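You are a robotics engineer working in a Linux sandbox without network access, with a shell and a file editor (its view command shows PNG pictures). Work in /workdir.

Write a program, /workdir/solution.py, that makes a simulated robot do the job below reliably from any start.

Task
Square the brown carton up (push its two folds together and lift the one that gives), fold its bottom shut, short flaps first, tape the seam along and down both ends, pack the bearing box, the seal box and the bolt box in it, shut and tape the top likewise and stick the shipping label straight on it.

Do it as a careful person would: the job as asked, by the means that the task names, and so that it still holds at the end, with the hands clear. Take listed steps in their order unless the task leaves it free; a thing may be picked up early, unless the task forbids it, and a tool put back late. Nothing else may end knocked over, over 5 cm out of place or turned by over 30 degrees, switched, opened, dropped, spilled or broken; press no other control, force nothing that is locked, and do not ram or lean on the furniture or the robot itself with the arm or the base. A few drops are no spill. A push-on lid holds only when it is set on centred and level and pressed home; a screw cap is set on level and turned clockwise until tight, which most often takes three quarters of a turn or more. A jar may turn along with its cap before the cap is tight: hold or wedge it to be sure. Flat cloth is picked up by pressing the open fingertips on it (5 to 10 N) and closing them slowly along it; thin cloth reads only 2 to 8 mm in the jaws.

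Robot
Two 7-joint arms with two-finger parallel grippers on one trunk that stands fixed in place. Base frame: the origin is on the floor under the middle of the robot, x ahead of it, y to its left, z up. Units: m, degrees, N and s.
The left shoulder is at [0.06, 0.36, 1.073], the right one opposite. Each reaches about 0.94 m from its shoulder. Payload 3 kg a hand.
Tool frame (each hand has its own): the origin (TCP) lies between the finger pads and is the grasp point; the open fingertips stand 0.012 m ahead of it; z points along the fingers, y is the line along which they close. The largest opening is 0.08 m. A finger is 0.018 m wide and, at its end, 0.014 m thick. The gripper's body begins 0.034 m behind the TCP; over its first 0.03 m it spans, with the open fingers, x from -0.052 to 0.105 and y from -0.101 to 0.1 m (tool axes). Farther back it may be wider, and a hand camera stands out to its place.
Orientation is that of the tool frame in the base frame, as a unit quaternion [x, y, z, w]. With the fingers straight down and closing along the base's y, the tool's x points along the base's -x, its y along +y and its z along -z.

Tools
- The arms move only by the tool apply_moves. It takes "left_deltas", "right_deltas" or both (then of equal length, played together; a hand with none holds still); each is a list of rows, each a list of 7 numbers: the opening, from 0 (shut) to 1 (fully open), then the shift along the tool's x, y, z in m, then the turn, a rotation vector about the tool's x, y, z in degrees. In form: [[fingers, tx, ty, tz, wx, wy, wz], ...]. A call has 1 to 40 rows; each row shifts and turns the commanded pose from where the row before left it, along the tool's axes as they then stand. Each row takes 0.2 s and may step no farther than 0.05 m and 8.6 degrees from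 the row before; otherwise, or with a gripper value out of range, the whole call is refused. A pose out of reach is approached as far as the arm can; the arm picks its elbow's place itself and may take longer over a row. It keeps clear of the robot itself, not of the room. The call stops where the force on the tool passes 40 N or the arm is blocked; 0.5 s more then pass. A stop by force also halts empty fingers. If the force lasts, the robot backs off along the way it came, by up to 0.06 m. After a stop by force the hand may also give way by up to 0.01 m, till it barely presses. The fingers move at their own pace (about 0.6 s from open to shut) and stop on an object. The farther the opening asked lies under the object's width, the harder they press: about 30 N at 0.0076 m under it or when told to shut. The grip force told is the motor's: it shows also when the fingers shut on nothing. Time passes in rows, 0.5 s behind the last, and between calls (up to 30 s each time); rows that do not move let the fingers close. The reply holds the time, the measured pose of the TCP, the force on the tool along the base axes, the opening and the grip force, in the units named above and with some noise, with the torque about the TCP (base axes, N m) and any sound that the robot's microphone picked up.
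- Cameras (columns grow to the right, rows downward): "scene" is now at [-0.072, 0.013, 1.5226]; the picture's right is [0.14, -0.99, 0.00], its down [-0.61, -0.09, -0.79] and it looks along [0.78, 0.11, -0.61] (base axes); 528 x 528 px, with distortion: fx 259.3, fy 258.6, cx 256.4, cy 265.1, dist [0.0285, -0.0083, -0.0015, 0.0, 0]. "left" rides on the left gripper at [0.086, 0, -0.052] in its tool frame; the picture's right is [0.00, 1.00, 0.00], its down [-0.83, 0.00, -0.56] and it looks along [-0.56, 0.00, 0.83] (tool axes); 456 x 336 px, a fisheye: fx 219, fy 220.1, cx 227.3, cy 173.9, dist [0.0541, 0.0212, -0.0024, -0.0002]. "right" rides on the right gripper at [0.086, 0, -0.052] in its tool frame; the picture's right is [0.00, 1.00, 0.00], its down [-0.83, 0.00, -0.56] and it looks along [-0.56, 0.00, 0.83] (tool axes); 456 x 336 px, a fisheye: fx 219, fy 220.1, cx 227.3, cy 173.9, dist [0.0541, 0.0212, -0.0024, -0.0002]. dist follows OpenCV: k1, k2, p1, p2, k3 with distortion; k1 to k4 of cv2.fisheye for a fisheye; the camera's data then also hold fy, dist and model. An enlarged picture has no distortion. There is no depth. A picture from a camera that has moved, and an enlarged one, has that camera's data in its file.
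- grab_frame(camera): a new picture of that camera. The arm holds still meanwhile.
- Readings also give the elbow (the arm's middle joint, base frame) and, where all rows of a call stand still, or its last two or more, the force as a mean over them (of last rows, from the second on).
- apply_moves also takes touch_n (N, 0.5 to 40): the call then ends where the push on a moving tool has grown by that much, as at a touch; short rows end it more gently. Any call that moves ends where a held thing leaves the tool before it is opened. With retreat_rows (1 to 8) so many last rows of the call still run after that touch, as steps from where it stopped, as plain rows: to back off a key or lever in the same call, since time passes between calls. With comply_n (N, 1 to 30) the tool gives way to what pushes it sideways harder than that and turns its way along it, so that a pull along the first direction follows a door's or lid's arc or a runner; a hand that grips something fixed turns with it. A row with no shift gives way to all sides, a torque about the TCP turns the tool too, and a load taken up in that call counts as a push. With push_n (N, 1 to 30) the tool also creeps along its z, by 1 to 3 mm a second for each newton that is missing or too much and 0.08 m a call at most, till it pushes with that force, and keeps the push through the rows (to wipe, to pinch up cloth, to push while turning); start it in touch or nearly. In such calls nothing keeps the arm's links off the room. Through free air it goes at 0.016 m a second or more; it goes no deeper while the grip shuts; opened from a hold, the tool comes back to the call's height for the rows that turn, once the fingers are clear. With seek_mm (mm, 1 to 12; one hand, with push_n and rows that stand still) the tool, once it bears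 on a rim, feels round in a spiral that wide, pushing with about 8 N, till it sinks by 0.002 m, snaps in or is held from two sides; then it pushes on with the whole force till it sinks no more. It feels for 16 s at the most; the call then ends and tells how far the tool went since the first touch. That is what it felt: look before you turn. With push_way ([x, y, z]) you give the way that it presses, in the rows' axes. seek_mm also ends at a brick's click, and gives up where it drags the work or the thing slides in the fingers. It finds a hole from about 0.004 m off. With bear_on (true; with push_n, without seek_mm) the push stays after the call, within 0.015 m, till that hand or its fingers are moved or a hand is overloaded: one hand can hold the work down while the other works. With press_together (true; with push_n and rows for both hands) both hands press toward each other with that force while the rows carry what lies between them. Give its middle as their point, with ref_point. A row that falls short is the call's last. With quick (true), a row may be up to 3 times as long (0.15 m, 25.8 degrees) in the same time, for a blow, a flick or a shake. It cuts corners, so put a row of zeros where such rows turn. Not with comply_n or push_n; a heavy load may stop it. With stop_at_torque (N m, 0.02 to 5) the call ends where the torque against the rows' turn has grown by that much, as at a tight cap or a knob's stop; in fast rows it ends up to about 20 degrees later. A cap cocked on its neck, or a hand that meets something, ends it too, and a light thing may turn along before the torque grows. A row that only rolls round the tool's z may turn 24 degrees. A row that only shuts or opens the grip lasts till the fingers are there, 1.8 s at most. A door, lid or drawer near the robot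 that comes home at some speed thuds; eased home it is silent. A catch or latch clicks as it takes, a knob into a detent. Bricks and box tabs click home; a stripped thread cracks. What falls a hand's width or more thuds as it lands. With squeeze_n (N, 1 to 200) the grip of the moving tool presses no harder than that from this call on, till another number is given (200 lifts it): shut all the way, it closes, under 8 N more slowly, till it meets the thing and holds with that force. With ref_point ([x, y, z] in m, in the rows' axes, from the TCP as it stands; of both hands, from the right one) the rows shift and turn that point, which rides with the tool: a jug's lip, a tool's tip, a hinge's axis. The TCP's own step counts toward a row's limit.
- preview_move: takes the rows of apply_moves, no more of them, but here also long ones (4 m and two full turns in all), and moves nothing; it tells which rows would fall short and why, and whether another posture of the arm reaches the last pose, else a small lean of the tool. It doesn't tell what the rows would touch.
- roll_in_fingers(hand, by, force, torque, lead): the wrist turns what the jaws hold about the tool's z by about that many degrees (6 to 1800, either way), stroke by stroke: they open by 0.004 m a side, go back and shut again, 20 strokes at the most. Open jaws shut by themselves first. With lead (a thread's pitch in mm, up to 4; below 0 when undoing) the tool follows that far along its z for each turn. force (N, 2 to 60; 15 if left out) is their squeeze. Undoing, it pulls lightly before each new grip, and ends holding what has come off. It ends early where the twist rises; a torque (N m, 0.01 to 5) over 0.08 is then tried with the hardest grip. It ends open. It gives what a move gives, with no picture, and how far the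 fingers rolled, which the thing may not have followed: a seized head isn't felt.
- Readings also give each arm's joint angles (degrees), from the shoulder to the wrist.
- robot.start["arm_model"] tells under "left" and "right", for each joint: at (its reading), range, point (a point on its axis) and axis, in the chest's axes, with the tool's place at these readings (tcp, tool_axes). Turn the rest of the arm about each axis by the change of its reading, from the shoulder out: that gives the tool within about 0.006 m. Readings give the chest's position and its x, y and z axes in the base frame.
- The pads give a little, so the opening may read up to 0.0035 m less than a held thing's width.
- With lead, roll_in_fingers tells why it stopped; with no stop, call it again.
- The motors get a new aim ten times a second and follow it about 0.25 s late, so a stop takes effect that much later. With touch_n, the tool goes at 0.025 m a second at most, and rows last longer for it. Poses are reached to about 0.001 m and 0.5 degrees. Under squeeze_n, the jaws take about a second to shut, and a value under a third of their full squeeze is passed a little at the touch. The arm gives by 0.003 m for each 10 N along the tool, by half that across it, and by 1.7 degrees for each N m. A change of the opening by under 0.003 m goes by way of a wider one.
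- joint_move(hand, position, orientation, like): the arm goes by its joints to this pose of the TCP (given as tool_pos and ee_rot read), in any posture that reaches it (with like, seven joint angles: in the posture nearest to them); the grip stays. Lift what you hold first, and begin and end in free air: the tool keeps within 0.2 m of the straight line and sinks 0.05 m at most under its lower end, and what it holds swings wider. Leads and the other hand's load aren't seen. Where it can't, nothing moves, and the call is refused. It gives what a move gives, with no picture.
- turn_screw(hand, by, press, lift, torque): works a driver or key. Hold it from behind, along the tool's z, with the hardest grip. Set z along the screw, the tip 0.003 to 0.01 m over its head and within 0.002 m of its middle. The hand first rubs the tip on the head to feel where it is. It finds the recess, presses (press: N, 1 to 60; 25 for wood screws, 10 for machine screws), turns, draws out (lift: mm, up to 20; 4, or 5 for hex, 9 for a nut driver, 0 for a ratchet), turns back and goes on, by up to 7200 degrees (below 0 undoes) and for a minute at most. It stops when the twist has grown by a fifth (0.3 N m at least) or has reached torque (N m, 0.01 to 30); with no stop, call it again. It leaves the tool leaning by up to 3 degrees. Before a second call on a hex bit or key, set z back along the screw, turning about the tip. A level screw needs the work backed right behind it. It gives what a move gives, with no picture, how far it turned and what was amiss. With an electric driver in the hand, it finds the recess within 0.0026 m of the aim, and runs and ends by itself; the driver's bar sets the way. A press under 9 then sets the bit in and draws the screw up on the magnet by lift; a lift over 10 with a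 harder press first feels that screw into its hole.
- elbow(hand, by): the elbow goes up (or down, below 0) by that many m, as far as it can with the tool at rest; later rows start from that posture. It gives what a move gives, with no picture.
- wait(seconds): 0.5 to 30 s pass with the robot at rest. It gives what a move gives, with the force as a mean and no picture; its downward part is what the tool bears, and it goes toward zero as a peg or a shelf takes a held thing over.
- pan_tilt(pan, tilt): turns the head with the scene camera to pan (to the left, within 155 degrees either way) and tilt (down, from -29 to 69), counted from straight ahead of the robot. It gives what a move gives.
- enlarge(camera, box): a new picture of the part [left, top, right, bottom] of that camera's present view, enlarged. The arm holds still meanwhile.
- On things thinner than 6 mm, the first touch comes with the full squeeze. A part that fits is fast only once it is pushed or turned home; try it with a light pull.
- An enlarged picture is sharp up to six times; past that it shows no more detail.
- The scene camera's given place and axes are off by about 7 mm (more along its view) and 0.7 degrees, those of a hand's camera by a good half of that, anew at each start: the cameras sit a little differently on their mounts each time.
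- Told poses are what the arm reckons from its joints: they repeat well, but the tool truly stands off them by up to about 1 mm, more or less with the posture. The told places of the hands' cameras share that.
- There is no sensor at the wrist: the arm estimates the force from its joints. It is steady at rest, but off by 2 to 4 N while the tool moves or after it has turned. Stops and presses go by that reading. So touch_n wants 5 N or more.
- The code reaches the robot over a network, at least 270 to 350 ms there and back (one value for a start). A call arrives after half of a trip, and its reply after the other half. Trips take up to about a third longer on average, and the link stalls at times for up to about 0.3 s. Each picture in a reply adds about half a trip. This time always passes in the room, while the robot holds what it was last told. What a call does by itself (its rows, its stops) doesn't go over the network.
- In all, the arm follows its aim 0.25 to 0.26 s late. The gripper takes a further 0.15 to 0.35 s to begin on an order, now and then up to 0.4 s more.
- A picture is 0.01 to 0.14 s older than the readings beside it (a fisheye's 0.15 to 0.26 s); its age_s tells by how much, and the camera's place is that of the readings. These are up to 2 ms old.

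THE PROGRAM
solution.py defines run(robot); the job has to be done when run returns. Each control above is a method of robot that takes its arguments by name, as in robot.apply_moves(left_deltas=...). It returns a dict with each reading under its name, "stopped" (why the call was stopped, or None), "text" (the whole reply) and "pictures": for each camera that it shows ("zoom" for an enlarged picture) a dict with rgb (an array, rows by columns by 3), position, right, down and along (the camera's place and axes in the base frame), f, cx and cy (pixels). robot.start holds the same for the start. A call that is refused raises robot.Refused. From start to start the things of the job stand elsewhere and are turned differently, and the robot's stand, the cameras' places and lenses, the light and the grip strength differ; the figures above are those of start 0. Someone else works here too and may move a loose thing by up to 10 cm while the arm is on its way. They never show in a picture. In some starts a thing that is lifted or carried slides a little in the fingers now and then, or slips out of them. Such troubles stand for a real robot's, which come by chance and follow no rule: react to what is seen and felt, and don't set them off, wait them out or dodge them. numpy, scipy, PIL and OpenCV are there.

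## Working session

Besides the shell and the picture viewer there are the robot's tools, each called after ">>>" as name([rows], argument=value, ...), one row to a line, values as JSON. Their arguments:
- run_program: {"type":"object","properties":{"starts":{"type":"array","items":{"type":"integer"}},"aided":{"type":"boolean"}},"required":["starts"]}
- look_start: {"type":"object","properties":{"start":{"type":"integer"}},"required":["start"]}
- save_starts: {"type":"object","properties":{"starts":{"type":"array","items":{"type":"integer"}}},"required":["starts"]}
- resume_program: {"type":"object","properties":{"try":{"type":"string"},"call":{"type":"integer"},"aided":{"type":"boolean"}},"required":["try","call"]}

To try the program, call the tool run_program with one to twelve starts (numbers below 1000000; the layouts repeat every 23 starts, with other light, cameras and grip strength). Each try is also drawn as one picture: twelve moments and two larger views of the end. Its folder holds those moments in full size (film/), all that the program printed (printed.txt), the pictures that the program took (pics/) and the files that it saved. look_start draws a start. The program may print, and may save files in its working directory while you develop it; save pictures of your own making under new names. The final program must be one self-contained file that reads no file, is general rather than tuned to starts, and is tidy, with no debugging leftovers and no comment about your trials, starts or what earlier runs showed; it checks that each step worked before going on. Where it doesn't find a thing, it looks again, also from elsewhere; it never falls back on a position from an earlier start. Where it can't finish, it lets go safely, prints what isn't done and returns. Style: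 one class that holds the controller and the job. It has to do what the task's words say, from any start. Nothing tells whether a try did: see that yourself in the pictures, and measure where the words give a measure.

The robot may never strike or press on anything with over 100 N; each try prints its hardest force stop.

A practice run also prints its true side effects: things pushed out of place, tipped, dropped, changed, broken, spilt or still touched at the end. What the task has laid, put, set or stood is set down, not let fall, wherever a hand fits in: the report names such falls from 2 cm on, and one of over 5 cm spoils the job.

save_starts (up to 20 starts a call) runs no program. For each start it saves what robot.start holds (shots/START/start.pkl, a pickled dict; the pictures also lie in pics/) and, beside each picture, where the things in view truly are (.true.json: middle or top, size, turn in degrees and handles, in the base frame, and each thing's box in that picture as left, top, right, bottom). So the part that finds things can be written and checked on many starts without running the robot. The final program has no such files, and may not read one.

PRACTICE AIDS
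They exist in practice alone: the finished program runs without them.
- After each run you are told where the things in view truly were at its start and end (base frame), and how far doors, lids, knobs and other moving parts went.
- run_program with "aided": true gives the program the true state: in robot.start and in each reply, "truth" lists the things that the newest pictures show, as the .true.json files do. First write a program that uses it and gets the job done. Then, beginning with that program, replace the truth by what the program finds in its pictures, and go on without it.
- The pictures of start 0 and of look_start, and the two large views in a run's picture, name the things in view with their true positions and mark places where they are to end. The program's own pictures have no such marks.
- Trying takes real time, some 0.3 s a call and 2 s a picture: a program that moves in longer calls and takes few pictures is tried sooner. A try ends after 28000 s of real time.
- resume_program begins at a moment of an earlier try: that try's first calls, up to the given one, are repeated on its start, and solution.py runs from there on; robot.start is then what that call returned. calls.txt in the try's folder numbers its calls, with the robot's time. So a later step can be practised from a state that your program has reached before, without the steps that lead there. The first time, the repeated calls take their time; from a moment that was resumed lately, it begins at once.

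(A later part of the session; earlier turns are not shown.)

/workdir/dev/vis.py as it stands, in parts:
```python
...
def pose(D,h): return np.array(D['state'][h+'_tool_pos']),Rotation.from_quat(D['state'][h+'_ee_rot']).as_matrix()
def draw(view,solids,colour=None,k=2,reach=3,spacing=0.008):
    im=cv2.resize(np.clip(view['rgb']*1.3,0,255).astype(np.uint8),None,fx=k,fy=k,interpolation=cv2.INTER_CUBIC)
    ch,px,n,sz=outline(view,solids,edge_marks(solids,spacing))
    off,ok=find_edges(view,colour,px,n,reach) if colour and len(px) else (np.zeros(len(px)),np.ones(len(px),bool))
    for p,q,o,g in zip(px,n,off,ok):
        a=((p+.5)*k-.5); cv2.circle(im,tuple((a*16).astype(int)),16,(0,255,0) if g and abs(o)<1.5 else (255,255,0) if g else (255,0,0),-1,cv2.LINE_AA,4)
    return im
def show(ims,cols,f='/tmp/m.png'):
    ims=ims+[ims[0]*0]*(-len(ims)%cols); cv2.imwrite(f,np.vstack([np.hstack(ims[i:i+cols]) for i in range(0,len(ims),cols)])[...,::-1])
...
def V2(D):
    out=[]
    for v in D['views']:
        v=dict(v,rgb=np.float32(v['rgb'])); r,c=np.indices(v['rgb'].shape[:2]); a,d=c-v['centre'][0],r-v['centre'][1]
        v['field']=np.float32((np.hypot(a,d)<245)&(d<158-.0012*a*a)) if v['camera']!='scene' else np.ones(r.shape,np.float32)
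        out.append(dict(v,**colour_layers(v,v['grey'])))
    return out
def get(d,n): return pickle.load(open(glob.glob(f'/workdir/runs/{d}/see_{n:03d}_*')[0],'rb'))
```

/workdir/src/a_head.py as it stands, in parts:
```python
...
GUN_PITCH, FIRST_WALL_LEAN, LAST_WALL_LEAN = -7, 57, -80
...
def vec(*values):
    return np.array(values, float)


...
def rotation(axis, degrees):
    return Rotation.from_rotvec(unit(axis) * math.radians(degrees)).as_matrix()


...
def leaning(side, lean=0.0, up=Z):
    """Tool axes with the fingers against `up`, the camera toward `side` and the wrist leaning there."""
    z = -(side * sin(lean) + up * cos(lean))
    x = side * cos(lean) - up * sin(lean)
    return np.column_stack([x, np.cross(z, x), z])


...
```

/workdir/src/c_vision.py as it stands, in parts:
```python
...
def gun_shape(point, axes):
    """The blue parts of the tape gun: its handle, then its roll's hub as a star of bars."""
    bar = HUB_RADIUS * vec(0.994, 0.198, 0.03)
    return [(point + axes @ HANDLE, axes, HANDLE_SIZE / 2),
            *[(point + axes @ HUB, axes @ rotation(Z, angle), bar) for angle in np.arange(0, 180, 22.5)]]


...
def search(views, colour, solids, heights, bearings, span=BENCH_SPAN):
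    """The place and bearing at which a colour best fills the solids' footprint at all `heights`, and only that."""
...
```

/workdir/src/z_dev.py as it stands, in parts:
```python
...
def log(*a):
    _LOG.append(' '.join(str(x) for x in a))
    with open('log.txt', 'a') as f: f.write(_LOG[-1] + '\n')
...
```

View /workdir/runs/062_start5/film.png

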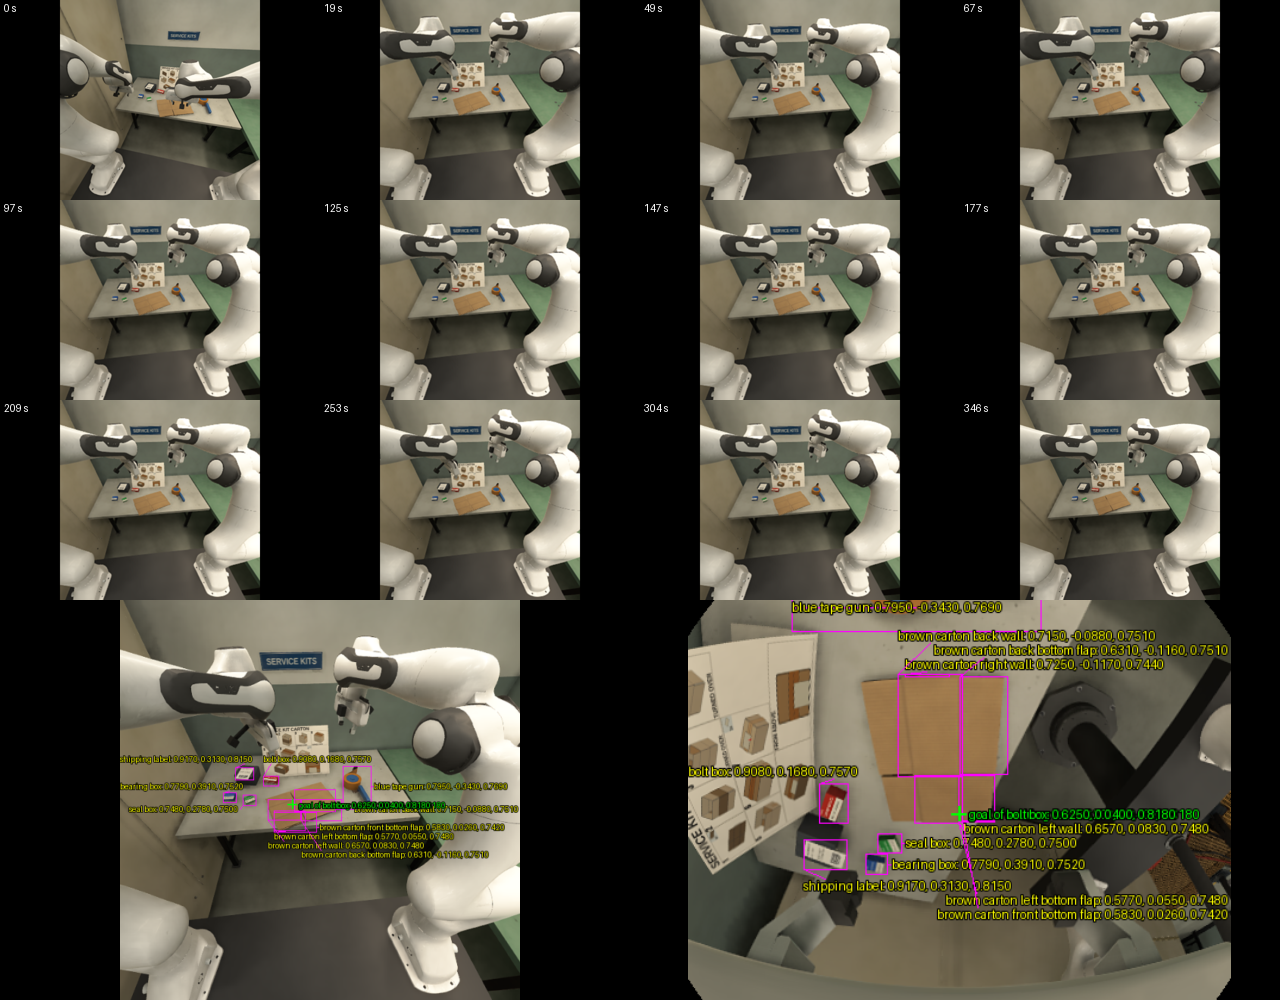

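```bash
cd /workdir && grep -n -B7 -m1 "SETBACK" runs/062_start0/log.txt | cut -c1-220; grep -n -E "SEE.*tape gun|CONF.*tape|CAL|plan right|HANDLE" runs/062_start0/log.txt | cut -c1-200 | head -30; for s in 3 4; do grep CAL runs/062_start$s/log.txt; done
```

```text
154-  tape_seam:1331       t408 | l [710  26 986] e[-0.2 -0.3 -0.2] F[ 0  2 -2] o80 
155-  put_gun_back:1277    t422 | r [ 823 -390  789] e[-0.3  0.1 -0.3] F[ 3  0 -5] o22 
156-  put_gun_back:1279    t424 | r [ 823 -390  771] e[ 0.2 -0.3 -0.1] F[ 3  1 -3] o22 
157-  put_gun_back:1280    t425 | r [ 824 -390  771] e[ 0.5 -0.1  0. ] F[4 1 1] o56 
158-  put_gun_back:1282    t427 | r [ 823 -390  969] e[-0.  -0.6  0.1] F[ 2  0 -1] o56 
159-      TEXT ['right hand out of reach, approached as far as the arm can: row 2 (row 2: the arm is stretched; short by 0.028 m and 0.0 degrees)']
160-  park:763             t429 | l [ 710   27 1053] e[0. 0. 0.] F[ 2  2 -2] o80 | r [ 822 -390 1019] e[0. 0. 0.] F[ 1  2 -2] o56 
161:SETBACK RuntimeError('a pose was out of reach') {'left': [-14, 53, 57, 67, -7, 78, -90], 'right': [-6, 65, 16, 23, -15, 100, -1]}
7:    CAL a0.92 [-1.5  1.   0.2  0.1 -0.1 -0.6] [ 2.7 -0.8  1.4 -0.1  0.   0.3] [1.1 0.3 4.6 0.2 0.8 0.1]
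94:    SEE 16 tape gun [ 823 -390    1] a0.95 err [-2. -1.  0.] cpu 0.3
95:    plan right [-10  58  20  41 -17  90   1] margin 15 cpu 0.6
98:    CONF 17 tape gun [-1.  0.] a1.00
101:    HANDLE 18 [-9.  -1.5  4.4  0.8  0.3] a0.98 [57.  -0.6  6.9] [-35.7  17.1  -4.5]
104:    HANDLE 19 [-11.8  -1.6   5.1   2.2   1.1] a0.99 [57.6  0.7  7.1] [-34.8  17.5  -4.7]
    CAL a0.96 [ 4.1 -4.8 10.3 -0.1  0.2 -0.4] [ 0.1 -1.8  2.1 -0.6 -0.   0.1] [-2.3  1.8 -1.8 -0.3  0.2 -0.5]
    CAL a0.95 [ 1.5 -3.6  5.1 -0.1  0.4  0.4] [ 2.3 -5.7 -4.6 -0.5  0.1 -0. ] [ 2.5  4.2 -2.6  0.2 -0.  -0.1]
```

```bash
cd /workdir && grep -n -E "SETBACK" runs/062_start4/log.txt | cut -c1-60; awk '/^== 3/{f=1} /^== 4/{f=0} f' runs/062_start4/log.txt | grep -v -E "TEXT|fold_long|slide|turn_to" | cut -c1-150 | head -75
```

```text
133:SETBACK RuntimeError('the tape does not take') {'left': 
205:SETBACK RuntimeError('the tape does not take') {'left': 
== 3 shutting and taping the bottom t=215.4
    COVER tape 0.175
    CONF 13 carton [ 0. -0.] a0.95
  park:763             t234 | r [ 622 -126 1086] e[-0.2  0.6 -0.3] F[1 1 0] o40 
  park:771             t237 | r [ 713 -222 1166] e[ 0.2  0.2 -0.3] F[ 0  2 -1] o80 
    SEE 14 carton [663 -62  60  92   0   1  60  76] a0.82 err [ 1. -1. -0.  2.  0.  1. -5. 12.] cpu 1.3
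    CONF 15 carton [-1.  1.] a0.93
  park:763             t284 | r [ 674 -169 1086] e[-0.8  1.1 -0. ] F[-1  0 -1] o48 
  park:771             t289 | r [ 712 -221 1167] e[-0.1  0.4  0.7] F[ 1  0 -2] o80 
    SEE 16 carton [663 -65  59  91  91  95  90  94] a0.74 err [-1. -1. -1.  1.  0.  5.  0.  4.] cpu 1.7
  overlook:904         jm right [ 5 25 -6 84  2 83 -1]
    SEE 17 tape gun [ 719 -361    3] a1.00 err [0. 1. 0.] cpu 0.3
    plan right [-29  33  36  90 -19  71   8] margin 14 cpu 0.5
  take_gun:1252        jm right [-30  33  37  90 -20  71   9]
  take_gun:1253        t300 | r [ 719 -361  849] e[0.2 0.4 0.3] F[ 0 -2  4] o64 
    CONF 18 tape gun [-1.  1.] a0.96
  take_gun:1255        t303 | r [ 719 -360  769] e[ 0.2  0.7 -0.3] F[-1 -1  2] o64 
  take_gun:1256        t304 | r [ 719 -361  770] e[-0.3  0.4  0.6] F[-4 -2  3] o22 
    HANDLE 19 [-0.4  2.3  5.6 -0.5  0.2] a0.95 [59.2  1.1  7.8] [-33.3  18.7  -3.4]
  take_gun:1261        t308 | r [ 719 -361  869] e[-0.2  0.   0.2] F[ 0 -1 -2] o22 
  take_gun:1262        t316 | r [ 740 -240 1079] e[ 0.1 -0.2 -1. ] F[-1 -1  5] o22 
    HANDLE 20 [-9.5  1.5  8.3  1.6  0.3] a0.98 [58.4 -1.   8.7] [-33.9  15.8  -3.4]
  tape_seam:1306       t318 | l [598 -24 933] e[ 0.6 -0.4  4.6] F[-2  1 12] o36 
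  tape_seam:1310       t320 | r [ 919 -221  946] e[ 0.   0.5 -0.5] F[-1 -3  4] o22 
  press_tape_on:1293   t323 | r [ 911 -216  946] e[-0.3 -0.1 -0.3] F[ 0 -3  3] o22 
  press_tape_on:1293   t324 | r [ 910 -216  946] e[ 0.1 -0.   0.1] F[ 0 -2  4] o22 
  press_tape_on:1293   t325 | r [ 909 -215  946] e[ 0.6 -0.8 -0.3] F[ 0 -3  3] o22 
  press_tape_on:1293   t326 | r [ 908 -216  946] e[ 0.8 -1.9 -0. ] F[ 3 -4  5] o22 
    HEARD 1 {'rip'} [58 -1  9] [-35  16  -3]
  tape_seam:1312       t331 | r [ 907 -214  981] e[ 1.8 -1.5  0.6] F[ 4 -6  2] o22 
    HEARD 2 {'rip'} [58  0  8] [-35  17  -3]
  tape_seam:1313       t343 | r [ 748 -117 1117] e[-0.   0.2 -0.3] F[ 1 -2  1] o22 
  press_tape_on:1293   t344 | r [ 748 -117 1115] e[-0.2  0.1  0.1] F[-1 -2  2] o22 
  press_tape_on:1293   t345 | r [ 748 -117 1114] e[-0.4 -0.1  0.1] F[ 0 -2  2] o22 
  press_tape_on:1293   t346 | r [ 749 -118 1112] e[ 0.3 -0.3  0.1] F[ 2 -2  3] o22 
  press_tape_on:1293   t347 | r [ 749 -118 1110] e[ 0.2 -0.3 -0.3] F[ 2 -2  4] o22 
  press_tape_on:1293   t348 | r [ 749 -118 1109] e[ 0.2 -0.4  0.2] F[ 1 -2  5] o22 
  press_tape_on:1293   t349 | r [ 748 -118 1109] e[ 0.1 -0.4  1.7] F[ 1 -3  9] o22 
  press_tape_on:1293   t350 | r [ 748 -118 1109] e[-0.3 -0.2  3.1] F[ 1 -3 13] o22 
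  press_tape_on:1293   t351 | r [ 748 -117 1109] e[-0.6  0.   4.5] F[ 1 -3 17] o22 
  press_tape_on:1293   t352 | r [ 748 -117 1109] e[-0.2  0.2  6.1] F[ 0 -4 20] o22 
  press_tape_on:1293   t354 | r [ 748 -117 1109] e[-0.4  0.6  7.4] F[-1 -5 23] o22 
  press_tape_on:1293   t355 | r [ 748 -117 1109] e[-0.3  0.2  8.9] F[-1 -4 25] o22 
  press_tape_on:1293   t356 | r [ 748 -117 1109] e[-0.5  0.6 10.4] F[-1 -4 30] o22 
SETBACK RuntimeError('the tape does not take') {'left': [10, 25, 25, 116, -28, 23, 26], 'right': [-51, 75, 92, 106, 75, 11, 20]}
  put_gun_back:1277    t366 | r [ 719 -361  790] e[ 0.3 -0.2  0.7] F[-1  0 -1] o22 
  put_gun_back:1279    t368 | r [ 719 -361  771] e[-0.5 -0.3  0.2] F[ 1 -2 -3] o22 
  put_gun_back:1280    t370 | r [ 720 -361  772] e[ 0.4 -0.2  0.7] F[0 0 2] o56 
  put_gun_back:1282    t372 | r [ 719 -361  969] e[-0.2 -0.3 -0.2] F[0 0 2] o56 
  withdraw:786         t374 | l [598 -24 934] e[ 0.6 -0.5  5.3] F[-1  0  4] o48 
  withdraw:787         t375 | l [592 -20 966] e[ 0.3  0.2 -0.8] F[0 0 2] o48 
  withdraw:786         t377 | r [ 719 -361  969] e[-0.2 -0.3 -0.1] F[1 1 1] o68 
  withdraw:787         t378 | r [ 722 -361 1009] e[ 0.4  0.  -0.1] F[0 0 1] o68 
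  park:763             t380 | l [ 592  -20 1086] e[ 0.6  0.4 -0.5] F[0 0 2] o48 | r [ 722 -361 1086] e[ 0.3 -0.2 -0.2] F[-2 -2  1] o68 
  park:771             t388 | l [ 565  104 1167] e[ 0.3 -0.1  0.1] F[-1  2  1] o80 | r [ 713 -222 1167] e[0.2 0.2 0.3] F[1 1 2] o80 
    SEE 21 carton [663 -66  59  92  89  95  87  98] a0.77 err [ 1. -1. -0.  2. -1.  5. -3.  8.] cpu 3.0
    COVER tape 0.075
    CONF 22 carton [-1.  1.] a0.80
  park:763             t431 | r [ 674 -175 1087] e[-0.6 -0.2  0.3] F[-1  2 -2] o48 
  park:771             t436 | r [ 712 -222 1167] e[-0.2 -0.1  0.3] F[0 1 1] o80 
    SEE 23 carton [663 -67  59  91  91  97  90  94] a0.77 err [-1. -1. -0.  1.  1.  6.  0.  4.] cpu 1.7
  overlook:904         jm right [ 4 25 -5 84  2 83 -1]
    SEE 24 tape gun [ 720 -359    4] a0.99 err [-0.  2.  1.] cpu 0.2
    plan right [-27  32  33  90 -18  71   7] margin 15 cpu 0.4
  take_gun:1252        jm right [-26  32  32  90 -17  70   6]
  take_gun:1253        t447 | r [ 719 -359  849] e[-0.5  0.   0. ] F[-1 -2  2] o64 
    CONF 25 tape gun [-1.  1.] a0.97
  take_gun:1255        t450 | r [ 720 -359  769] e[ 0.2 -0.2 -0.1] F[ 0 -1  2] o64 
  take_gun:1256        t451 | r [ 719 -359  769] e[-0.3  0.1  0.3] F[ 2 -1  2] o22 
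    HANDLE 26 [ 1.2  2.4  5.3 -0.6 -0. ] a0.97 [58.9  1.2  7.3] [-33.8  17.7  -3.7]
  take_gun:1261        t455 | r [ 719 -360  869] e[-0.7 -0.7  0.1] F[-1  0 -4] o22 
  take_gun:1262        t462 | r [ 740 -240 1080] e[ 0.3 -0.4  0.3] F[-1 -1  4] o22 
    HANDLE 27 [-10.3   1.2   8.5   1.6   0.5] a0.99 [58.2 -1.5  7.8] [-34.2  16.3  -3.2]
  tape_seam:1306       t464 | l [599 -28 933] e[ 0.2 -0.4  4.8] F[-2  2 12] o36 
  tape_seam:1310       t466 | r [ 928 -231  952] e[ 0.4 -0.5  0.3] F[ 0 -2  4] o22 
```

```bash
cd /workdir && f(){ awk "/^== $2/{f=1} /^== $3/{f=0} f" runs/$1/log.txt | grep -E "press_tape_on|tape_seam|TEXT|SETBACK" | sed -E 's/ +/ /g; s/press_tape_on:[0-9]+/P/; s/tape_seam:/T/; s/ o22//; s/TEXT..heard://' | cut -c1-70; }; f 062_start4 3 4 | sed -n '5,14p;24,82p' | paste - - | column -t -s$'\t'
```

```text
bash: column: command not found
```

```bash
cd /workdir && cat > tp.sh <<'E'
#!/bin/bash
# tp.sh run from to : tape presses in short
awk "/^== $2 /{f=1} /^== $3 /{f=0} f" runs/$1/log.txt | python3 -c "
import sys,re
for l in sys.stdin:
    if 'TEXT' in l: print('rip'*0, 'R%d'%l.count('rip'), 'SNAP'*('snap' in l), end=' ')
    elif 'press_tape' in l: m=re.search(r'e\[(.*?)\]',l); print('%.1f'%sum(float(x)**2 for x in m[1].split())**.5,end=' ')
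    elif 'tape_seam' in l: print('|'+l.split()[0][-2:],end=' ')
    elif 'SETBACK' in l or 'COVER' in l: print(l.strip()[:40])
print()"
E
chmod +x tp.sh; for r in 062_start4 062_start3 062_start0 061_start9; do echo $r; ./tp.sh $r 3 4; ./tp.sh $r 12 13; done
```

```text
062_start4
COVER tape 0.175
|06 |10 0.4 0.1 1.0  R1  2.1  R2  |12  R1  |13 0.2 0.4 0.4 0.5 0.5 1.7 3.1 4.5 6.1 7.4 8.9 10.4 SETBACK RuntimeError('the tape does not 
 R0 SNAP COVER tape 0.075
|06 |10 0.4 1.0 0.9 1.2 0.7 1.3 1.5 0.5 0.9 0.8  R1  1.1  R1  |12 |13 1.0 0.9 0.8 0.9 1.1 0.7 0.9 0.7 0.7 0.9 0.9 0.5 SETBACK RuntimeError('the tape does not 
 R0 SNAP COVER tape 0.075
|06 |10 0.7 0.3 0.8  R1  1.8  R2  |12 |13 0.4 0.5 0.5 0.6 0.4  R1  1.9  R4  |16 |18  R1  |20  R1   R3   R1  |21 |23 0.5 0.7 0.6 0.8 0.8 0.8  R1  1.8  R2  |26 |28 |28 |28 |28  R0 SNAP |28 |30 |31 COVER tape 1.000
COVER tape 1.000
COVER tape 1.000

COVER tape 0.200
|06 |10 1.1 0.4 0.8 0.9 1.1  R1  2.2  R2  |12 |13 0.1 0.7 0.6 0.9 0.9 1.0  R1  2.2  R4  |16 |18 |20  R1   R3   R1  |21 |23 1.1 0.9 0.6  R1  0.8  R2  |26 |28 |28 |28 |28  R0 SNAP |28 |30 |31 COVER tape 1.000
COVER tape 1.000
COVER tape 1.000

062_start3
COVER tape 0.150
 R0  SETBACK RuntimeError('stopped in row 9 (
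|06 |10 0.5 0.2 0.4 1.2  R1  2.2  R2  |12 |13 0.5 0.8 0.5 0.4 0.6  R1  1.5  R4  |16 |18 |20  R2   R2   R2  |21 |23 0.4 0.8 1.0  R1  0.7  R2  |26 |28 |28 |28 |28 |28 |28 |28  R0 SNAP |28 |30 |31 COVER tape 1.000
COVER tape 0.975
COVER tape 1.000

COVER tape 0.125
|06 |10 0.4 1.1 0.8 0.5  R1  0.5  R2  |12 |13 0.2 0.5 0.9 0.5 0.7 0.5  R1  1.2  R4  |16 |18 |20  R1   R3   R1  |21 |23 0.2 0.8 0.6 0.8 1.5  R1  1.9  R2  |26  R3 SNAP |28 |30 |31  R0 SNAP COVER tape 1.000
COVER tape 1.000
COVER tape 1.000

062_start0
COVER tape 0.275
|06 |10 0.6 0.9 1.8  R1  3.0  R2  |12 |13 1.0 0.8 0.6 0.2  R1  1.5  R4  |16 |18 |20  R2   R2   R2  |21 |23 0.9 0.3 0.5 0.4  R1  1.0  R2  |26 |28 |28 |28 |28 |28  R0 SNAP |28 |30 |31  R0  SETBACK RuntimeError('a pose was out of 
 R0   R0   R0  SETBACK RuntimeError('a pose was out of 
 R0   R0   R0  SETBACK RuntimeError('a pose was out of 
 R0   R0   R0  SETBACK RuntimeError('a pose was out of 
 R0   R0   R0  COVER tape 1.000
COVER tape 1.000
COVER tape 1.000


061_start9
COVER tape 0.125
|84 |88 0.4 0.4 0.7 0.1 0.8  R1  1.6  R2  |90 |91 0.5 0.7 0.5 0.3 0.4 0.5  R1  1.7  R4  |94 |96 |98  R2   R3   R1  |99 |01 0.5 0.5 0.5 0.9 0.6 0.7  R1  2.0  R2  |04 |06 |06 |06 |06 |06  R0 SNAP |06 |08 |09 COVER tape 1.000
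COVER tape 1.000
COVER tape 1.000

COVER tape 0.300
|84 |88 0.8 0.2 0.5 0.7 0.2 1.0  R1  1.9  R2  |90 |91 0.4 0.4 0.3 0.2 0.6 0.9 1.1  R1  2.2  R4  |94  R1  |96 |98  R1   R3   R1  |99 |01 0.7 0.9 0.3 0.8 1.4  R1  2.0  R2  |04  R2 SNAP |06 |08 |09  R0 SNAP COVER tape 1.000
COVER tape 1.000
COVER tape 1.000
```

```bash
cd /workdir && cat dev/vis.py; grep -h -E "HANDLE" runs/06[12]*/log.txt | cut -c1-130; grep -h HEARD runs/062_start[03]/log.txt | sed 's/.*}//' | sort | uniq -c | sort -rn | head -30 | paste - - -
```

```text
"""vision test bench on saved see_*.pkl"""
import glob,pickle,time,sys
exec(''.join(open(f).read() for f in sorted(glob.glob('/workdir/src/[a-c]_*.py'))))
np.set_printoptions(precision=4,suppress=True,linewidth=170)
def load(d,tag=''): return [dict(pickle.load(open(f,'rb')),file=f.split('/')[-1][4:-4]) for f in sorted(glob.glob(f'/workdir/runs/{d}/see_*{tag}*.pkl'))]
def pose(D,h): return np.array(D['state'][h+'_tool_pos']),Rotation.from_quat(D['state'][h+'_ee_rot']).as_matrix()
def draw(view,solids,colour=None,k=2,reach=3,spacing=0.008):
    im=cv2.resize(np.clip(view['rgb']*1.3,0,255).astype(np.uint8),None,fx=k,fy=k,interpolation=cv2.INTER_CUBIC)
    ch,px,n,sz=outline(view,solids,edge_marks(solids,spacing))
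    off,ok=find_edges(view,colour,px,n,reach) if colour and len(px) else (np.zeros(len(px)),np.ones(len(px),bool))
    for p,q,o,g in zip(px,n,off,ok):
        a=((p+.5)*k-.5); cv2.circle(im,tuple((a*16).astype(int)),16,(0,255,0) if g and abs(o)<1.5 else (255,255,0) if g else (255,0,0),-1,cv2.LINE_AA,4)
    return im
def show(ims,cols,f='/tmp/m.png'):
    ims=ims+[ims[0]*0]*(-len(ims)%cols); cv2.imwrite(f,np.vstack([np.hstack(ims[i:i+cols]) for i in range(0,len(ims),cols)])[...,::-1])
def mkview(D,h,grey=None,mount=np.zeros(6)):
    P=D['pics'][h]; v=dict(position=P['position'],axes=np.column_stack([P['right'],P['down'],P['along']]),focal=vec(P['f'],P['fy']),centre=vec(P['cx'],P['cy']),dist=P['dist'],rgb=P['rgb'].astype(np.float32))
    v=remounted(v,mount); rows,cols=np.indices(P['rgb'].shape[:2]); a,d=cols-P['cx'],rows-P['cy']
    v['field']=((np.hypot(a,d)<245)&(d<158-.0012*a*a)).astype(np.float32)
    v['screens']=[(m,a,hf+0.003) for k in HANDS for m,a,hf in hand_blocks(pose(D,k),D['state'][k+'_opening'])[(5 if k==h else 0):]]
    return v if grey is None else dict(v,**colour_layers(v,grey))
def true_lying(T):
    H=[(w,e,vec(*t['pivot']),vec(*t['axis'])) for w in('front','back') for e in('top','bottom') for t in [T.get(f'brown carton {w} {e} flap')] if t]
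    sh=T['brown carton left wall']['now'] if 'brown carton left wall' in T else 180-T.get('brown carton back wall',{'now':178})['now']
    b=float(np.mean([wrap(math.degrees(math.atan2(a[1],a[0]))-90,180) for *_,a in H]))
    c=np.mean([p+heading(b)*(.0505 if e=='bottom' else -.0505)+heading(b+90)*WIDTH*cos(sh)*(.5 if w=='back' else -.5) for w,e,p,a in H],0); return vec(c[0],c[1],b,sh)
def true_stand(D):
    T=D['truth']; G=lambda ws:[(w,vec(*t['pivot']),vec(*t['axis'])) for w in ws for e in('top','bottom') for t in [T.get(f'brown carton {w} {e} flap')] if t]
    H=G(('front','back'))
    if not H: return None
    b=float(np.mean([wrap(math.degrees(math.atan2(a[1],a[0]))-135,180)+45 for *_,a in H])); d=heading(b)*(WIDTH+BOARD)/2; out=[]
    for w,p,a in H: g=np.sign(d@(D['job']['centre']-p)); out.append(p+d*g); flip=(g>0)!=(w=='front')
    c=np.mean(out,0); k='bottom' if D['job']['rim']>.9 else 'top'; f=[T.get(f'brown carton {w} {k} flap',{}).get('now',np.nan) for w in('front','back','left','right')]
    if flip: f[:2]=f[1],f[0]
    return vec(c[0],c[1],b,90,*f)
def rem(v,m): return remounted(v,m[:6])
RUNS={0:['058_start0'],1:['058_start1'],2:['058_start2'],3:['058_start3'],9:['056_start9','057_start9']}

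_C={}
def cal(st):
    if st not in _C:
        M=pickle.load(open('/tmp/mounts.pkl','rb')); F=load(f'060_start{st}')[0]; _C[st]={h:(bench_grey(mkview(F,h)),M[st,6][i]) for i,h in enumerate(HANDS)}
    return _C[st]
def views(st,D): return [mkview(D,h,*cal(st)[h]) for h in D['pics'] if h!='scene']
def V2(D):
    out=[]
    for v in D['views']:
        v=dict(v,rgb=np.float32(v['rgb'])); r,c=np.indices(v['rgb'].shape[:2]); a,d=c-v['centre'][0],r-v['centre'][1]
        v['field']=np.float32((np.hypot(a,d)<245)&(d<158-.0012*a*a)) if v['camera']!='scene' else np.ones(r.shape,np.float32)
        out.append(dict(v,**colour_layers(v,v['grey'])))
    return out
def get(d,n): return pickle.load(open(glob.glob(f'/workdir/runs/{d}/see_{n:03d}_*')[0],'rb'))
    HANDLE 18 [-0.9 -0.2  1.7 -1.1  0.3] a1.00 [59.6 -0.1  6.9] [-33.4  17.5  -4.4]
    HANDLE 19 [-1.6 -1.2  3.4  0.1  0.3] a1.00 [59.8  0.4  6.4] [-32.7  17.1  -4.4]
    HANDLE 83 [-1.  -0.1  1.9 -1.3  0.7] a1.00 [59.8  1.   7.4] [-33.4  17.4  -3.8]
    HANDLE 84 [-1.7 -1.2  3.5  0.2  0.2] a1.00 [59.5  0.1  7. ] [-32.9  17.4  -4.2]
    HANDLE 18 [-9.  -1.5  4.4  0.8  0.3] a0.98 [57.  -0.6  6.9] [-35.7  17.1  -4.5]
    HANDLE 19 [-11.8  -1.6   5.1   2.2   1.1] a0.99 [57.6  0.7  7.1] [-34.8  17.5  -4.7]
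    HANDLE 20 [-5.9  0.3  4.8  0.   0.5] a0.97 [60.7  0.5  7.7] [-33.   17.4  -3.4]
    HANDLE 23 [-5.4  0.3  4.7 -0.1  0.1] a0.97 [60.7  0.2  7.7] [-31.7  17.9  -3.7]
    HANDLE 24 [-7.6  2.   6.   1.6  0.4] a0.97 [59.9 -0.4  7.2] [-32.6  17.   -3.4]
    HANDLE 69 [-5.6  0.4  4.7  0.1  0.2] a0.97 [60.5  0.5  7.3] [-31.6  17.6  -3.8]
    HANDLE 70 [-7.7  2.4  5.5  1.6  0.6] a0.98 [60.4  0.   6.6] [-32.   16.5  -4.3]
    HANDLE 19 [-0.4  2.3  5.6 -0.5  0.2] a0.95 [59.2  1.1  7.8] [-33.3  18.7  -3.4]
    HANDLE 20 [-9.5  1.5  8.3  1.6  0.3] a0.98 [58.4 -1.   8.7] [-33.9  15.8  -3.4]
    HANDLE 26 [ 1.2  2.4  5.3 -0.6 -0. ] a0.97 [58.9  1.2  7.3] [-33.8  17.7  -3.7]
    HANDLE 27 [-10.3   1.2   8.5   1.6   0.5] a0.99 [58.2 -1.5  7.8] [-34.2  16.3  -3.2]
    HANDLE 33 [-1.8  2.3  4.7 -0.8  0.1] a0.93 [59.9  1.2  7.4] [-33.5  18.1  -3.8]
    HANDLE 34 [-9.6  1.6  8.1  1.3  0.4] a0.99 [58.5 -0.8  7.8] [-33.9  16.3  -3.6]
    HANDLE 79 [-2.2  2.   4.2 -0.9 -0. ] a0.95 [59.6  0.6  7. ] [-33.3  18.1  -4.2]
    HANDLE 80 [-8.4  1.5  7.9  1.5  0.6] a0.99 [59.  -0.2  7.7] [-33.3  15.9  -4.4]
      2  [61  0  7] [-32  17  -5]	      1  [61 -1  7] [-32  17  -5]	      1  [60 -1  7] [-34  16  -5]
      1  [60  3  6] [-33  15  -5]	      1  [60  2  8] [-33  16  -5]	      1  [60  0  7] [-33  17  -5]
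      1  [60  0  6] [-34  17  -4]	      1  [60  0  6] [-33  17  -4]	      1  [59 -1  7] [-33  19  -4]
      1  [59 -1  7] [-33  17  -5]	      1  [59 -1  6] [-33  17  -5]	      1  [59  1  7] [-34  18  -4]
      1  [59  0  7] [-33  17  -5]	      1  [59  0  6] [-34  18  -4]	      1  [59  0  6] [-34  16  -4]
      1  [58  1  7] [-36  17  -4]	      1  [58  0  6] [-35  18  -4]	      1  [58  0  6] [-35  17  -5]
      1  [57 -1  8] [-36  18  -4]	      1  [57  2  7] [-36  17  -4]	      1  [57  0  7] [-36  18  -5]
      1  [57  0  7] [-36  17  -4]	      1  [57  0  7] [-35  17  -4]	
```

```bash
cd /workdir && cat > /tmp/v1.py <<'E'
exec(open('/workdir/dev/vis.py').read())
ims=[]
for d,n in (('062_start4',26),('062_start4',27),('062_start3',23),('062_start3',24)):
    D=get(d,n); v=dict(V2(D)[0],screens=[]); p,R=pose(D,'right'); x,y,z,pi,ya=D['values']
    ims.append(draw(v,gun_shape(p+R@vec(x,y,z),R@rotation(Y,pi)@rotation(Z,ya)@leaning(-X,GUN_PITCH).T)[:1],'tape gun',k=1.5,spacing=.002))
show(ims,2)
E
python3 /tmp/v1.py
```

```text
(no output)
```

View /tmp/m.png

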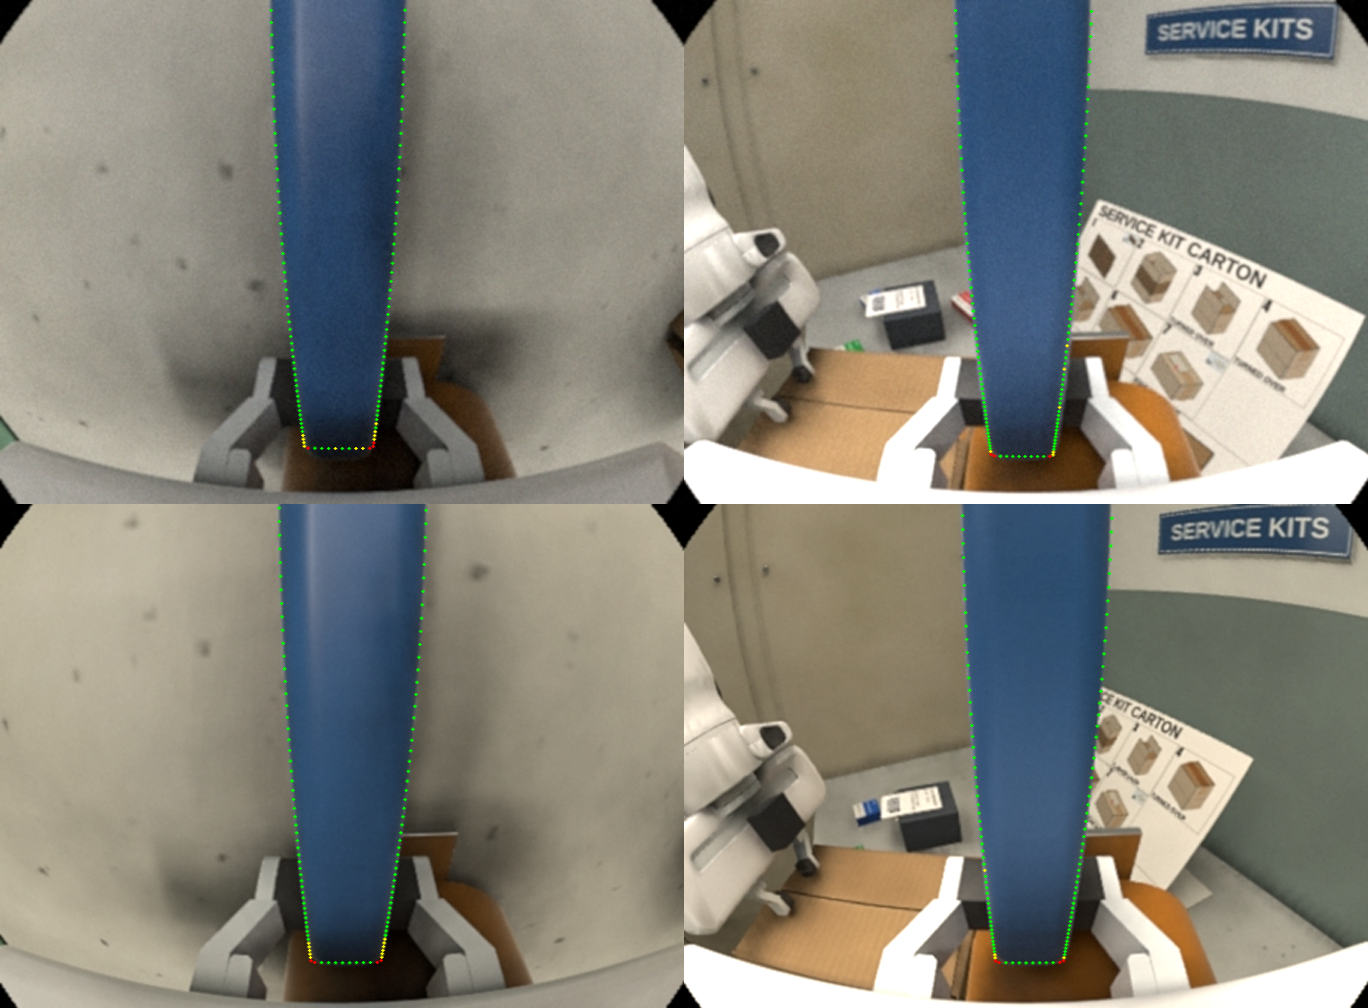

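```bash
cd /workdir && ls runs/062_start3/film runs/062_start3/pics | tail -8; grep -n "== 12\|== 13\|COVER\|SEE.*carton" runs/062_start3/log.txt | tail -14 | cut -c1-100; awk '/^== 12/{f=1} /^== 13/{f=0} f' runs/062_start3/log.txt | tail -22 | cut -c1-130 | head -16
```

```text
556_left.json
556_left.png
567_right.json
567_right.png
585_left.json
585_left.png
586_right.json
586_right.png
350:    SEE 58 carton [647 -63  86  88 -13 -18 -29 -35] a0.95 err [-0.  0. -0. -2.  1.  1.  1.  2.] 
360:    SEE 60 carton [660 -59   0  87 -14 -18 -32 -36] a0.90 err [ 1.  0. -0. -3.  0.  1. -1.  1.] 
370:    SEE 62 carton [659 -60   1  87 -13 -18  66  68] a0.89 err [ 1. -0. -0. -3.  0.  1.  2.  3.] 
371:== 12 shutting and taping the top t=892.7
372:    COVER tape 0.125
381:    SEE 64 carton [660 -61  59  87 -13 -19  70  76] a0.92 err [ 0. -0.  0. -3.  1. -0.  6. 12.] 
398:    SEE 66 carton [660 -62  59  86  90 101  90  91] a0.97 err [ 1. -1. -0. -4.  0. 11.  0.  2.] 
467:    SEE 71 carton [660 -63  59  87  89  88  91  92] a0.91 err [-0.  1.  0. -3. -2. -3.  1.  2.] 
468:    COVER tape 1.000
469:    COVER tape 1.000
470:    COVER tape 1.000
471:== 13 sticking the label on t=1129.3
488:    SEE 74 carton [660 -63  60  87  88  90  92  92] a0.91 err [-0.  0.  0. -3. -2. -0.  2.  2.] 
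519:    SEE 77 carton [661 -63  59  87  88  87  92  91] a0.81 err [-0.  1.  0. -3. -2. -3.  2.  1.] 
      TEXT ['heard: rip']
  press_tape_on:1293   t1084 | r [414  84 903] e[-1.7  0.8 -0.5] F[-5  4 -3] o22 
    HEARD 1 {'rip'} [61  0  7] [-32  17  -5]
      TEXT ['heard: rip, rip']
  tape_seam:1326       t1089 | r [416  83 866] e[-1.8  0.9 -0.9] F[-7  4 -2] o22 
    HEARD 2 {'rip'} [61  0  7] [-32  17  -5]
      TEXT ['heard: snap, rip, snap, rip, snap, rip']
  tape_seam:1328       t1099 | r [460  57 937] e[ 0.6  0.2 -0.1] F[-1  2 -7] o23 
    HEARD 6 {'snap', 'rip'} [60  3  6] [-33  15  -5]
  tape_seam:1330       t1100 | r [447  64 959] e[-0.1 -0.2  0.1] F[ 0  1 -6] o23 
  tape_seam:1331       t1102 | l [712  25 913] e[-0.1 -0.3 -0.1] F[-3  1  1] o80 
      TEXT ['heard: snap']
  put_gun_back:1277    t1115 | r [ 752 -362  789] e[-0.2  0.   0.2] F[-1  1 -4] o22 
  put_gun_back:1279    t1117 | r [ 753 -362  772] e[0.6 0.3 0.6] F[0 2 0] o22 
  put_gun_back:1280    t1118 | r [ 752 -361  770] e[ 0.5  0.5 -0.5] F[0 1 0] o56 
  put_gun_back:1282    t1120 | r [ 752 -362  969] e[-0.1 -0.4 -0.2] F[0 1 0] o56 
```

```bash
cd /workdir && awk '/^== 8/{f=1} f' runs/062_start0/log.txt | cut -c1-170 | head -30; grep -B6 "SETBACK" runs/062_start3/log.txt | head -7 | cut -c1-200; grep -h -B5 "left the tool" runs/058_start0/log.txt | head -8 | cut -c1-200
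```

```text
== 8 packing the seal box t=656.0
    COVER seal box 0.000
  stand_aside:776      t660 | r [ 562 -372 1093] e[-0.1 -0.6 -0.2] F[ 2  0 -3] o80 
  overlook:904         jm left [ 8 26 -1 82  2 84  7]
    SEE 38 label [767 315  33] a1.00 err [-1. -1. -1.] cpu 0.1
    SEE 39 seal box [604 251  95] a0.89 err [ 1. -0. -0.] cpu 0.1
    SEE 40 bolt box [922 162  77] a0.98 err [-2. -1. -2.] cpu 0.1
    plan left [  9  13   9 116 -29  65 -52] margin 25 cpu 0.2
  pack_box:1445        jm left [ 11  12   7 116 -28  65 -52]
  pack_box:1446        t669 | l [604 257 831] e[0.5 0.1 0.3] F[ 1  1 -2] o72 
    CONF 41 seal box [-2.  1.] a0.71
  pack_box:1448        t672 | l [603 256 762] e[ 0.2 -0.4  0.5] F[0 1 0] o72 
  pack_box:1449        t674 | l [603 257 761] e[ 0.1 -0.3  0.4] F[ 0  2 -2] o51 
  pack_box:1452        t676 | l [603 256 781] e[ 0.2 -0.3  0.1] F[ 1  0 -2] o51 
      TEXT ['heard: thud', 'stopped in row 13 (left hand): the held thing left the tool; the commanded pose is now the measured one']
  pack_box:1453        t679 | l [647 -30 980] e[0. 0. 0.] F[ 1  0 -1] o0 
SETBACK RuntimeError('stopped in row 13 (left hand): the held thing left the tool; the commanded pose is now the measured one') {'left': [31, 47, 14, 62, -29, 91, -44], '
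  withdraw:786         t680 | r [ 563 -372 1093] e[0.2 0.4 0.1] F[ 5 -2 -3] o80 
  withdraw:787         t682 | r [ 564 -374 1132] e[ 0.1  0.7 -0.3] F[ 4 -1 -4] o80 
  withdraw:786         t683 | l [647 -30 980] e[-0.4  0.2 -0.1] F[2 3 0] o12 
  withdraw:787         t685 | l [ 647  -39 1018] e[-0.   0.2  0.2] F[ 0  0 -2] o12 
  park:771             t692 | l [ 565  104 1093] e[ 0.3 -0.  -0.1] F[0 1 1] o80 
    SEE 42 carton [648 -53  89  88 -37 -38 -37 -35] a0.93 err [-1.  0. -0. -2.  2.  0. -0.  2.] cpu 1.1
    COVER seal box 0.000
  stand_aside:776      t696 | r [ 563 -372 1093] e[ 0.  -0.2 -0.2] F[ 2 -2 -3] o80 
  overlook:904         jm left [13 26 -7 82  5 84  5]
    SEE 43 label [768 315  33] a1.00 err [-0. -1. -1.] cpu 0.1
    SEE 44 seal box [625 107  92] a0.73 err [-0.  2.  0.] cpu 0.1
    SEE 45 bolt box [922 162  77] a0.96 err [-2. -1. -2.] cpu 0.1
SETBACK RuntimeError('there is no way to reach the seal box') {'left': [13, 26, -7, 82, 5, 84, 5], 'right': [-10, -7, 6, 123, 9, 68, -116]}
    CONF 19 tape gun [-1.  0.] a1.00
  take_gun:1255        t308 | r [ 751 -362  770] e[-0.3  0.2  0.5] F[-2  1  0] o64 
  take_gun:1256        t309 | r [ 751 -362  770] e[-0.1  0.3  0.5] F[-1 -1  0] o22 
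    HANDLE 20 [-5.9  0.3  4.8  0.   0.5] a0.97 [60.7  0.5  7.7] [-33.   17.4  -3.4]
      TEXT ['stopped in row 9 (right hand): the held thing left the tool; the commanded pose is now the measured one']
  take_gun:1261        t312 | r [ 752 -363  833] e[0. 0. 0.] F[2 1 2] o0 
SETBACK RuntimeError('stopped in row 9 (right hand): the held thing left the tool; the commanded pose is now the measured one') {'left': [10, 24, 26, 116, -28, 24, 25], 'right': [-6, 46, 7, 85, -8, 56
  take_gun:651         jm right [-16  49  24  60 -19  74   4]
  take_gun:652         t241 | r [ 825 -389  829] e[0.  0.1 0.2] F[1 2 0] o64 w87.5[90.3,90.3,90.0,90.0]
  take_gun:653         t242 | r [ 826 -389  769] e[0.7 0.3 0.4] F[ 2  3 -1] o64 w87.5[90.3,90.3,90.0,90.0]
  take_gun:654         t245 | r [ 825 -388  769] e[0.2 0.6 0.1] F[0 3 1] o22 w87.5[90.3,90.3,90.0,90.0]
  take_gun:656         t248 | r [ 825 -389  869] e[ 0.  -0.1 -0.2] F[1 2 0] o0 w87.5[90.3,90.3,90.0,90.0]
      TEXT ['stopped in row 1 (right hand): the held thing left the tool; the commanded pose is now the measured one']
  take_gun:657         t249 | r [ 825 -390  869] e[0. 0. 0.] F[2 1 1] o0 w87.5[87.7,87.3,89.6,89.6]
FAILED stopped in row 1 (right hand): the held thing left the tool; the commanded pose is now the measured one {'left': array([ 13,  24,  23, 116, -30,  25,  34]), 'right': array([-16,  56,  22,  66, 
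```

```bash
cd /workdir && ls runs/062_start3/pics/*.png | wc -l; ls runs/062_start3/pics/*.png | sed 's/.*_//' | sort | uniq -c; for s in 0 3 4 5; do stat -c '%y %n' runs/062_start$s/state_0_* runs/062_start$s/log.txt runs/062_start$s/film.png | cut -c12-20,36-; done; stat -c '%y %n' runs/062_start3/state_* | sort | cut -c12-20,54-; head -5 runs/062_start3/calls.txt | cut -c1-150; du -sh runs; df -h /workdir | tail -1
```

```text
116
     48 left.png
     45 right.png
      1 scene.png
     22 zoom.png
14:05:01. runs/062_start0/state_0_0.0.pkl
14:30:23. runs/062_start0/log.txt
00:00:00. runs/062_start0/film.png
14:05:01. runs/062_start3/state_0_0.0.pkl
14:47:08. runs/062_start3/log.txt
00:00:00. runs/062_start3/film.png
14:05:03. runs/062_start4/state_0_0.0.pkl
14:56:52. runs/062_start4/log.txt
00:00:00. runs/062_start4/film.png
14:05:03. runs/062_start5/state_0_0.0.pkl
14:15:53. runs/062_start5/log.txt
00:00:00. runs/062_start5/film.png
14:05:01.tate_0_0.0.pkl
14:06:59.tate_1_49.0.pkl
14:09:57.tate_2_183.0.pkl
14:11:14.tate_3_223.6.pkl
14:22:21.tate_4_494.0.pkl
14:24:10.tate_5_552.1.pkl
14:25:31.tate_6_595.2.pkl
14:26:51.tate_7_638.5.pkl
14:28:28.tate_8_686.2.pkl
14:30:03.tate_9_733.7.pkl
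14:32:14.tate_10_809.3.pkl
14:32:44.tate_11_830.2.pkl
14:34:28.tate_12_892.7.pkl
14:43:40.tate_13_1129.3.pkl
14:47:08.tate_14_1243.8.pkl
1 1.4 s pan_tilt
2 3.0 s apply_moves
3 5.2 s joint_move
4 9.2 s joint_move
5 9.6 s grab_frame
860M	runs
/dev/vda        252G  2.3G   79G   3% /
```

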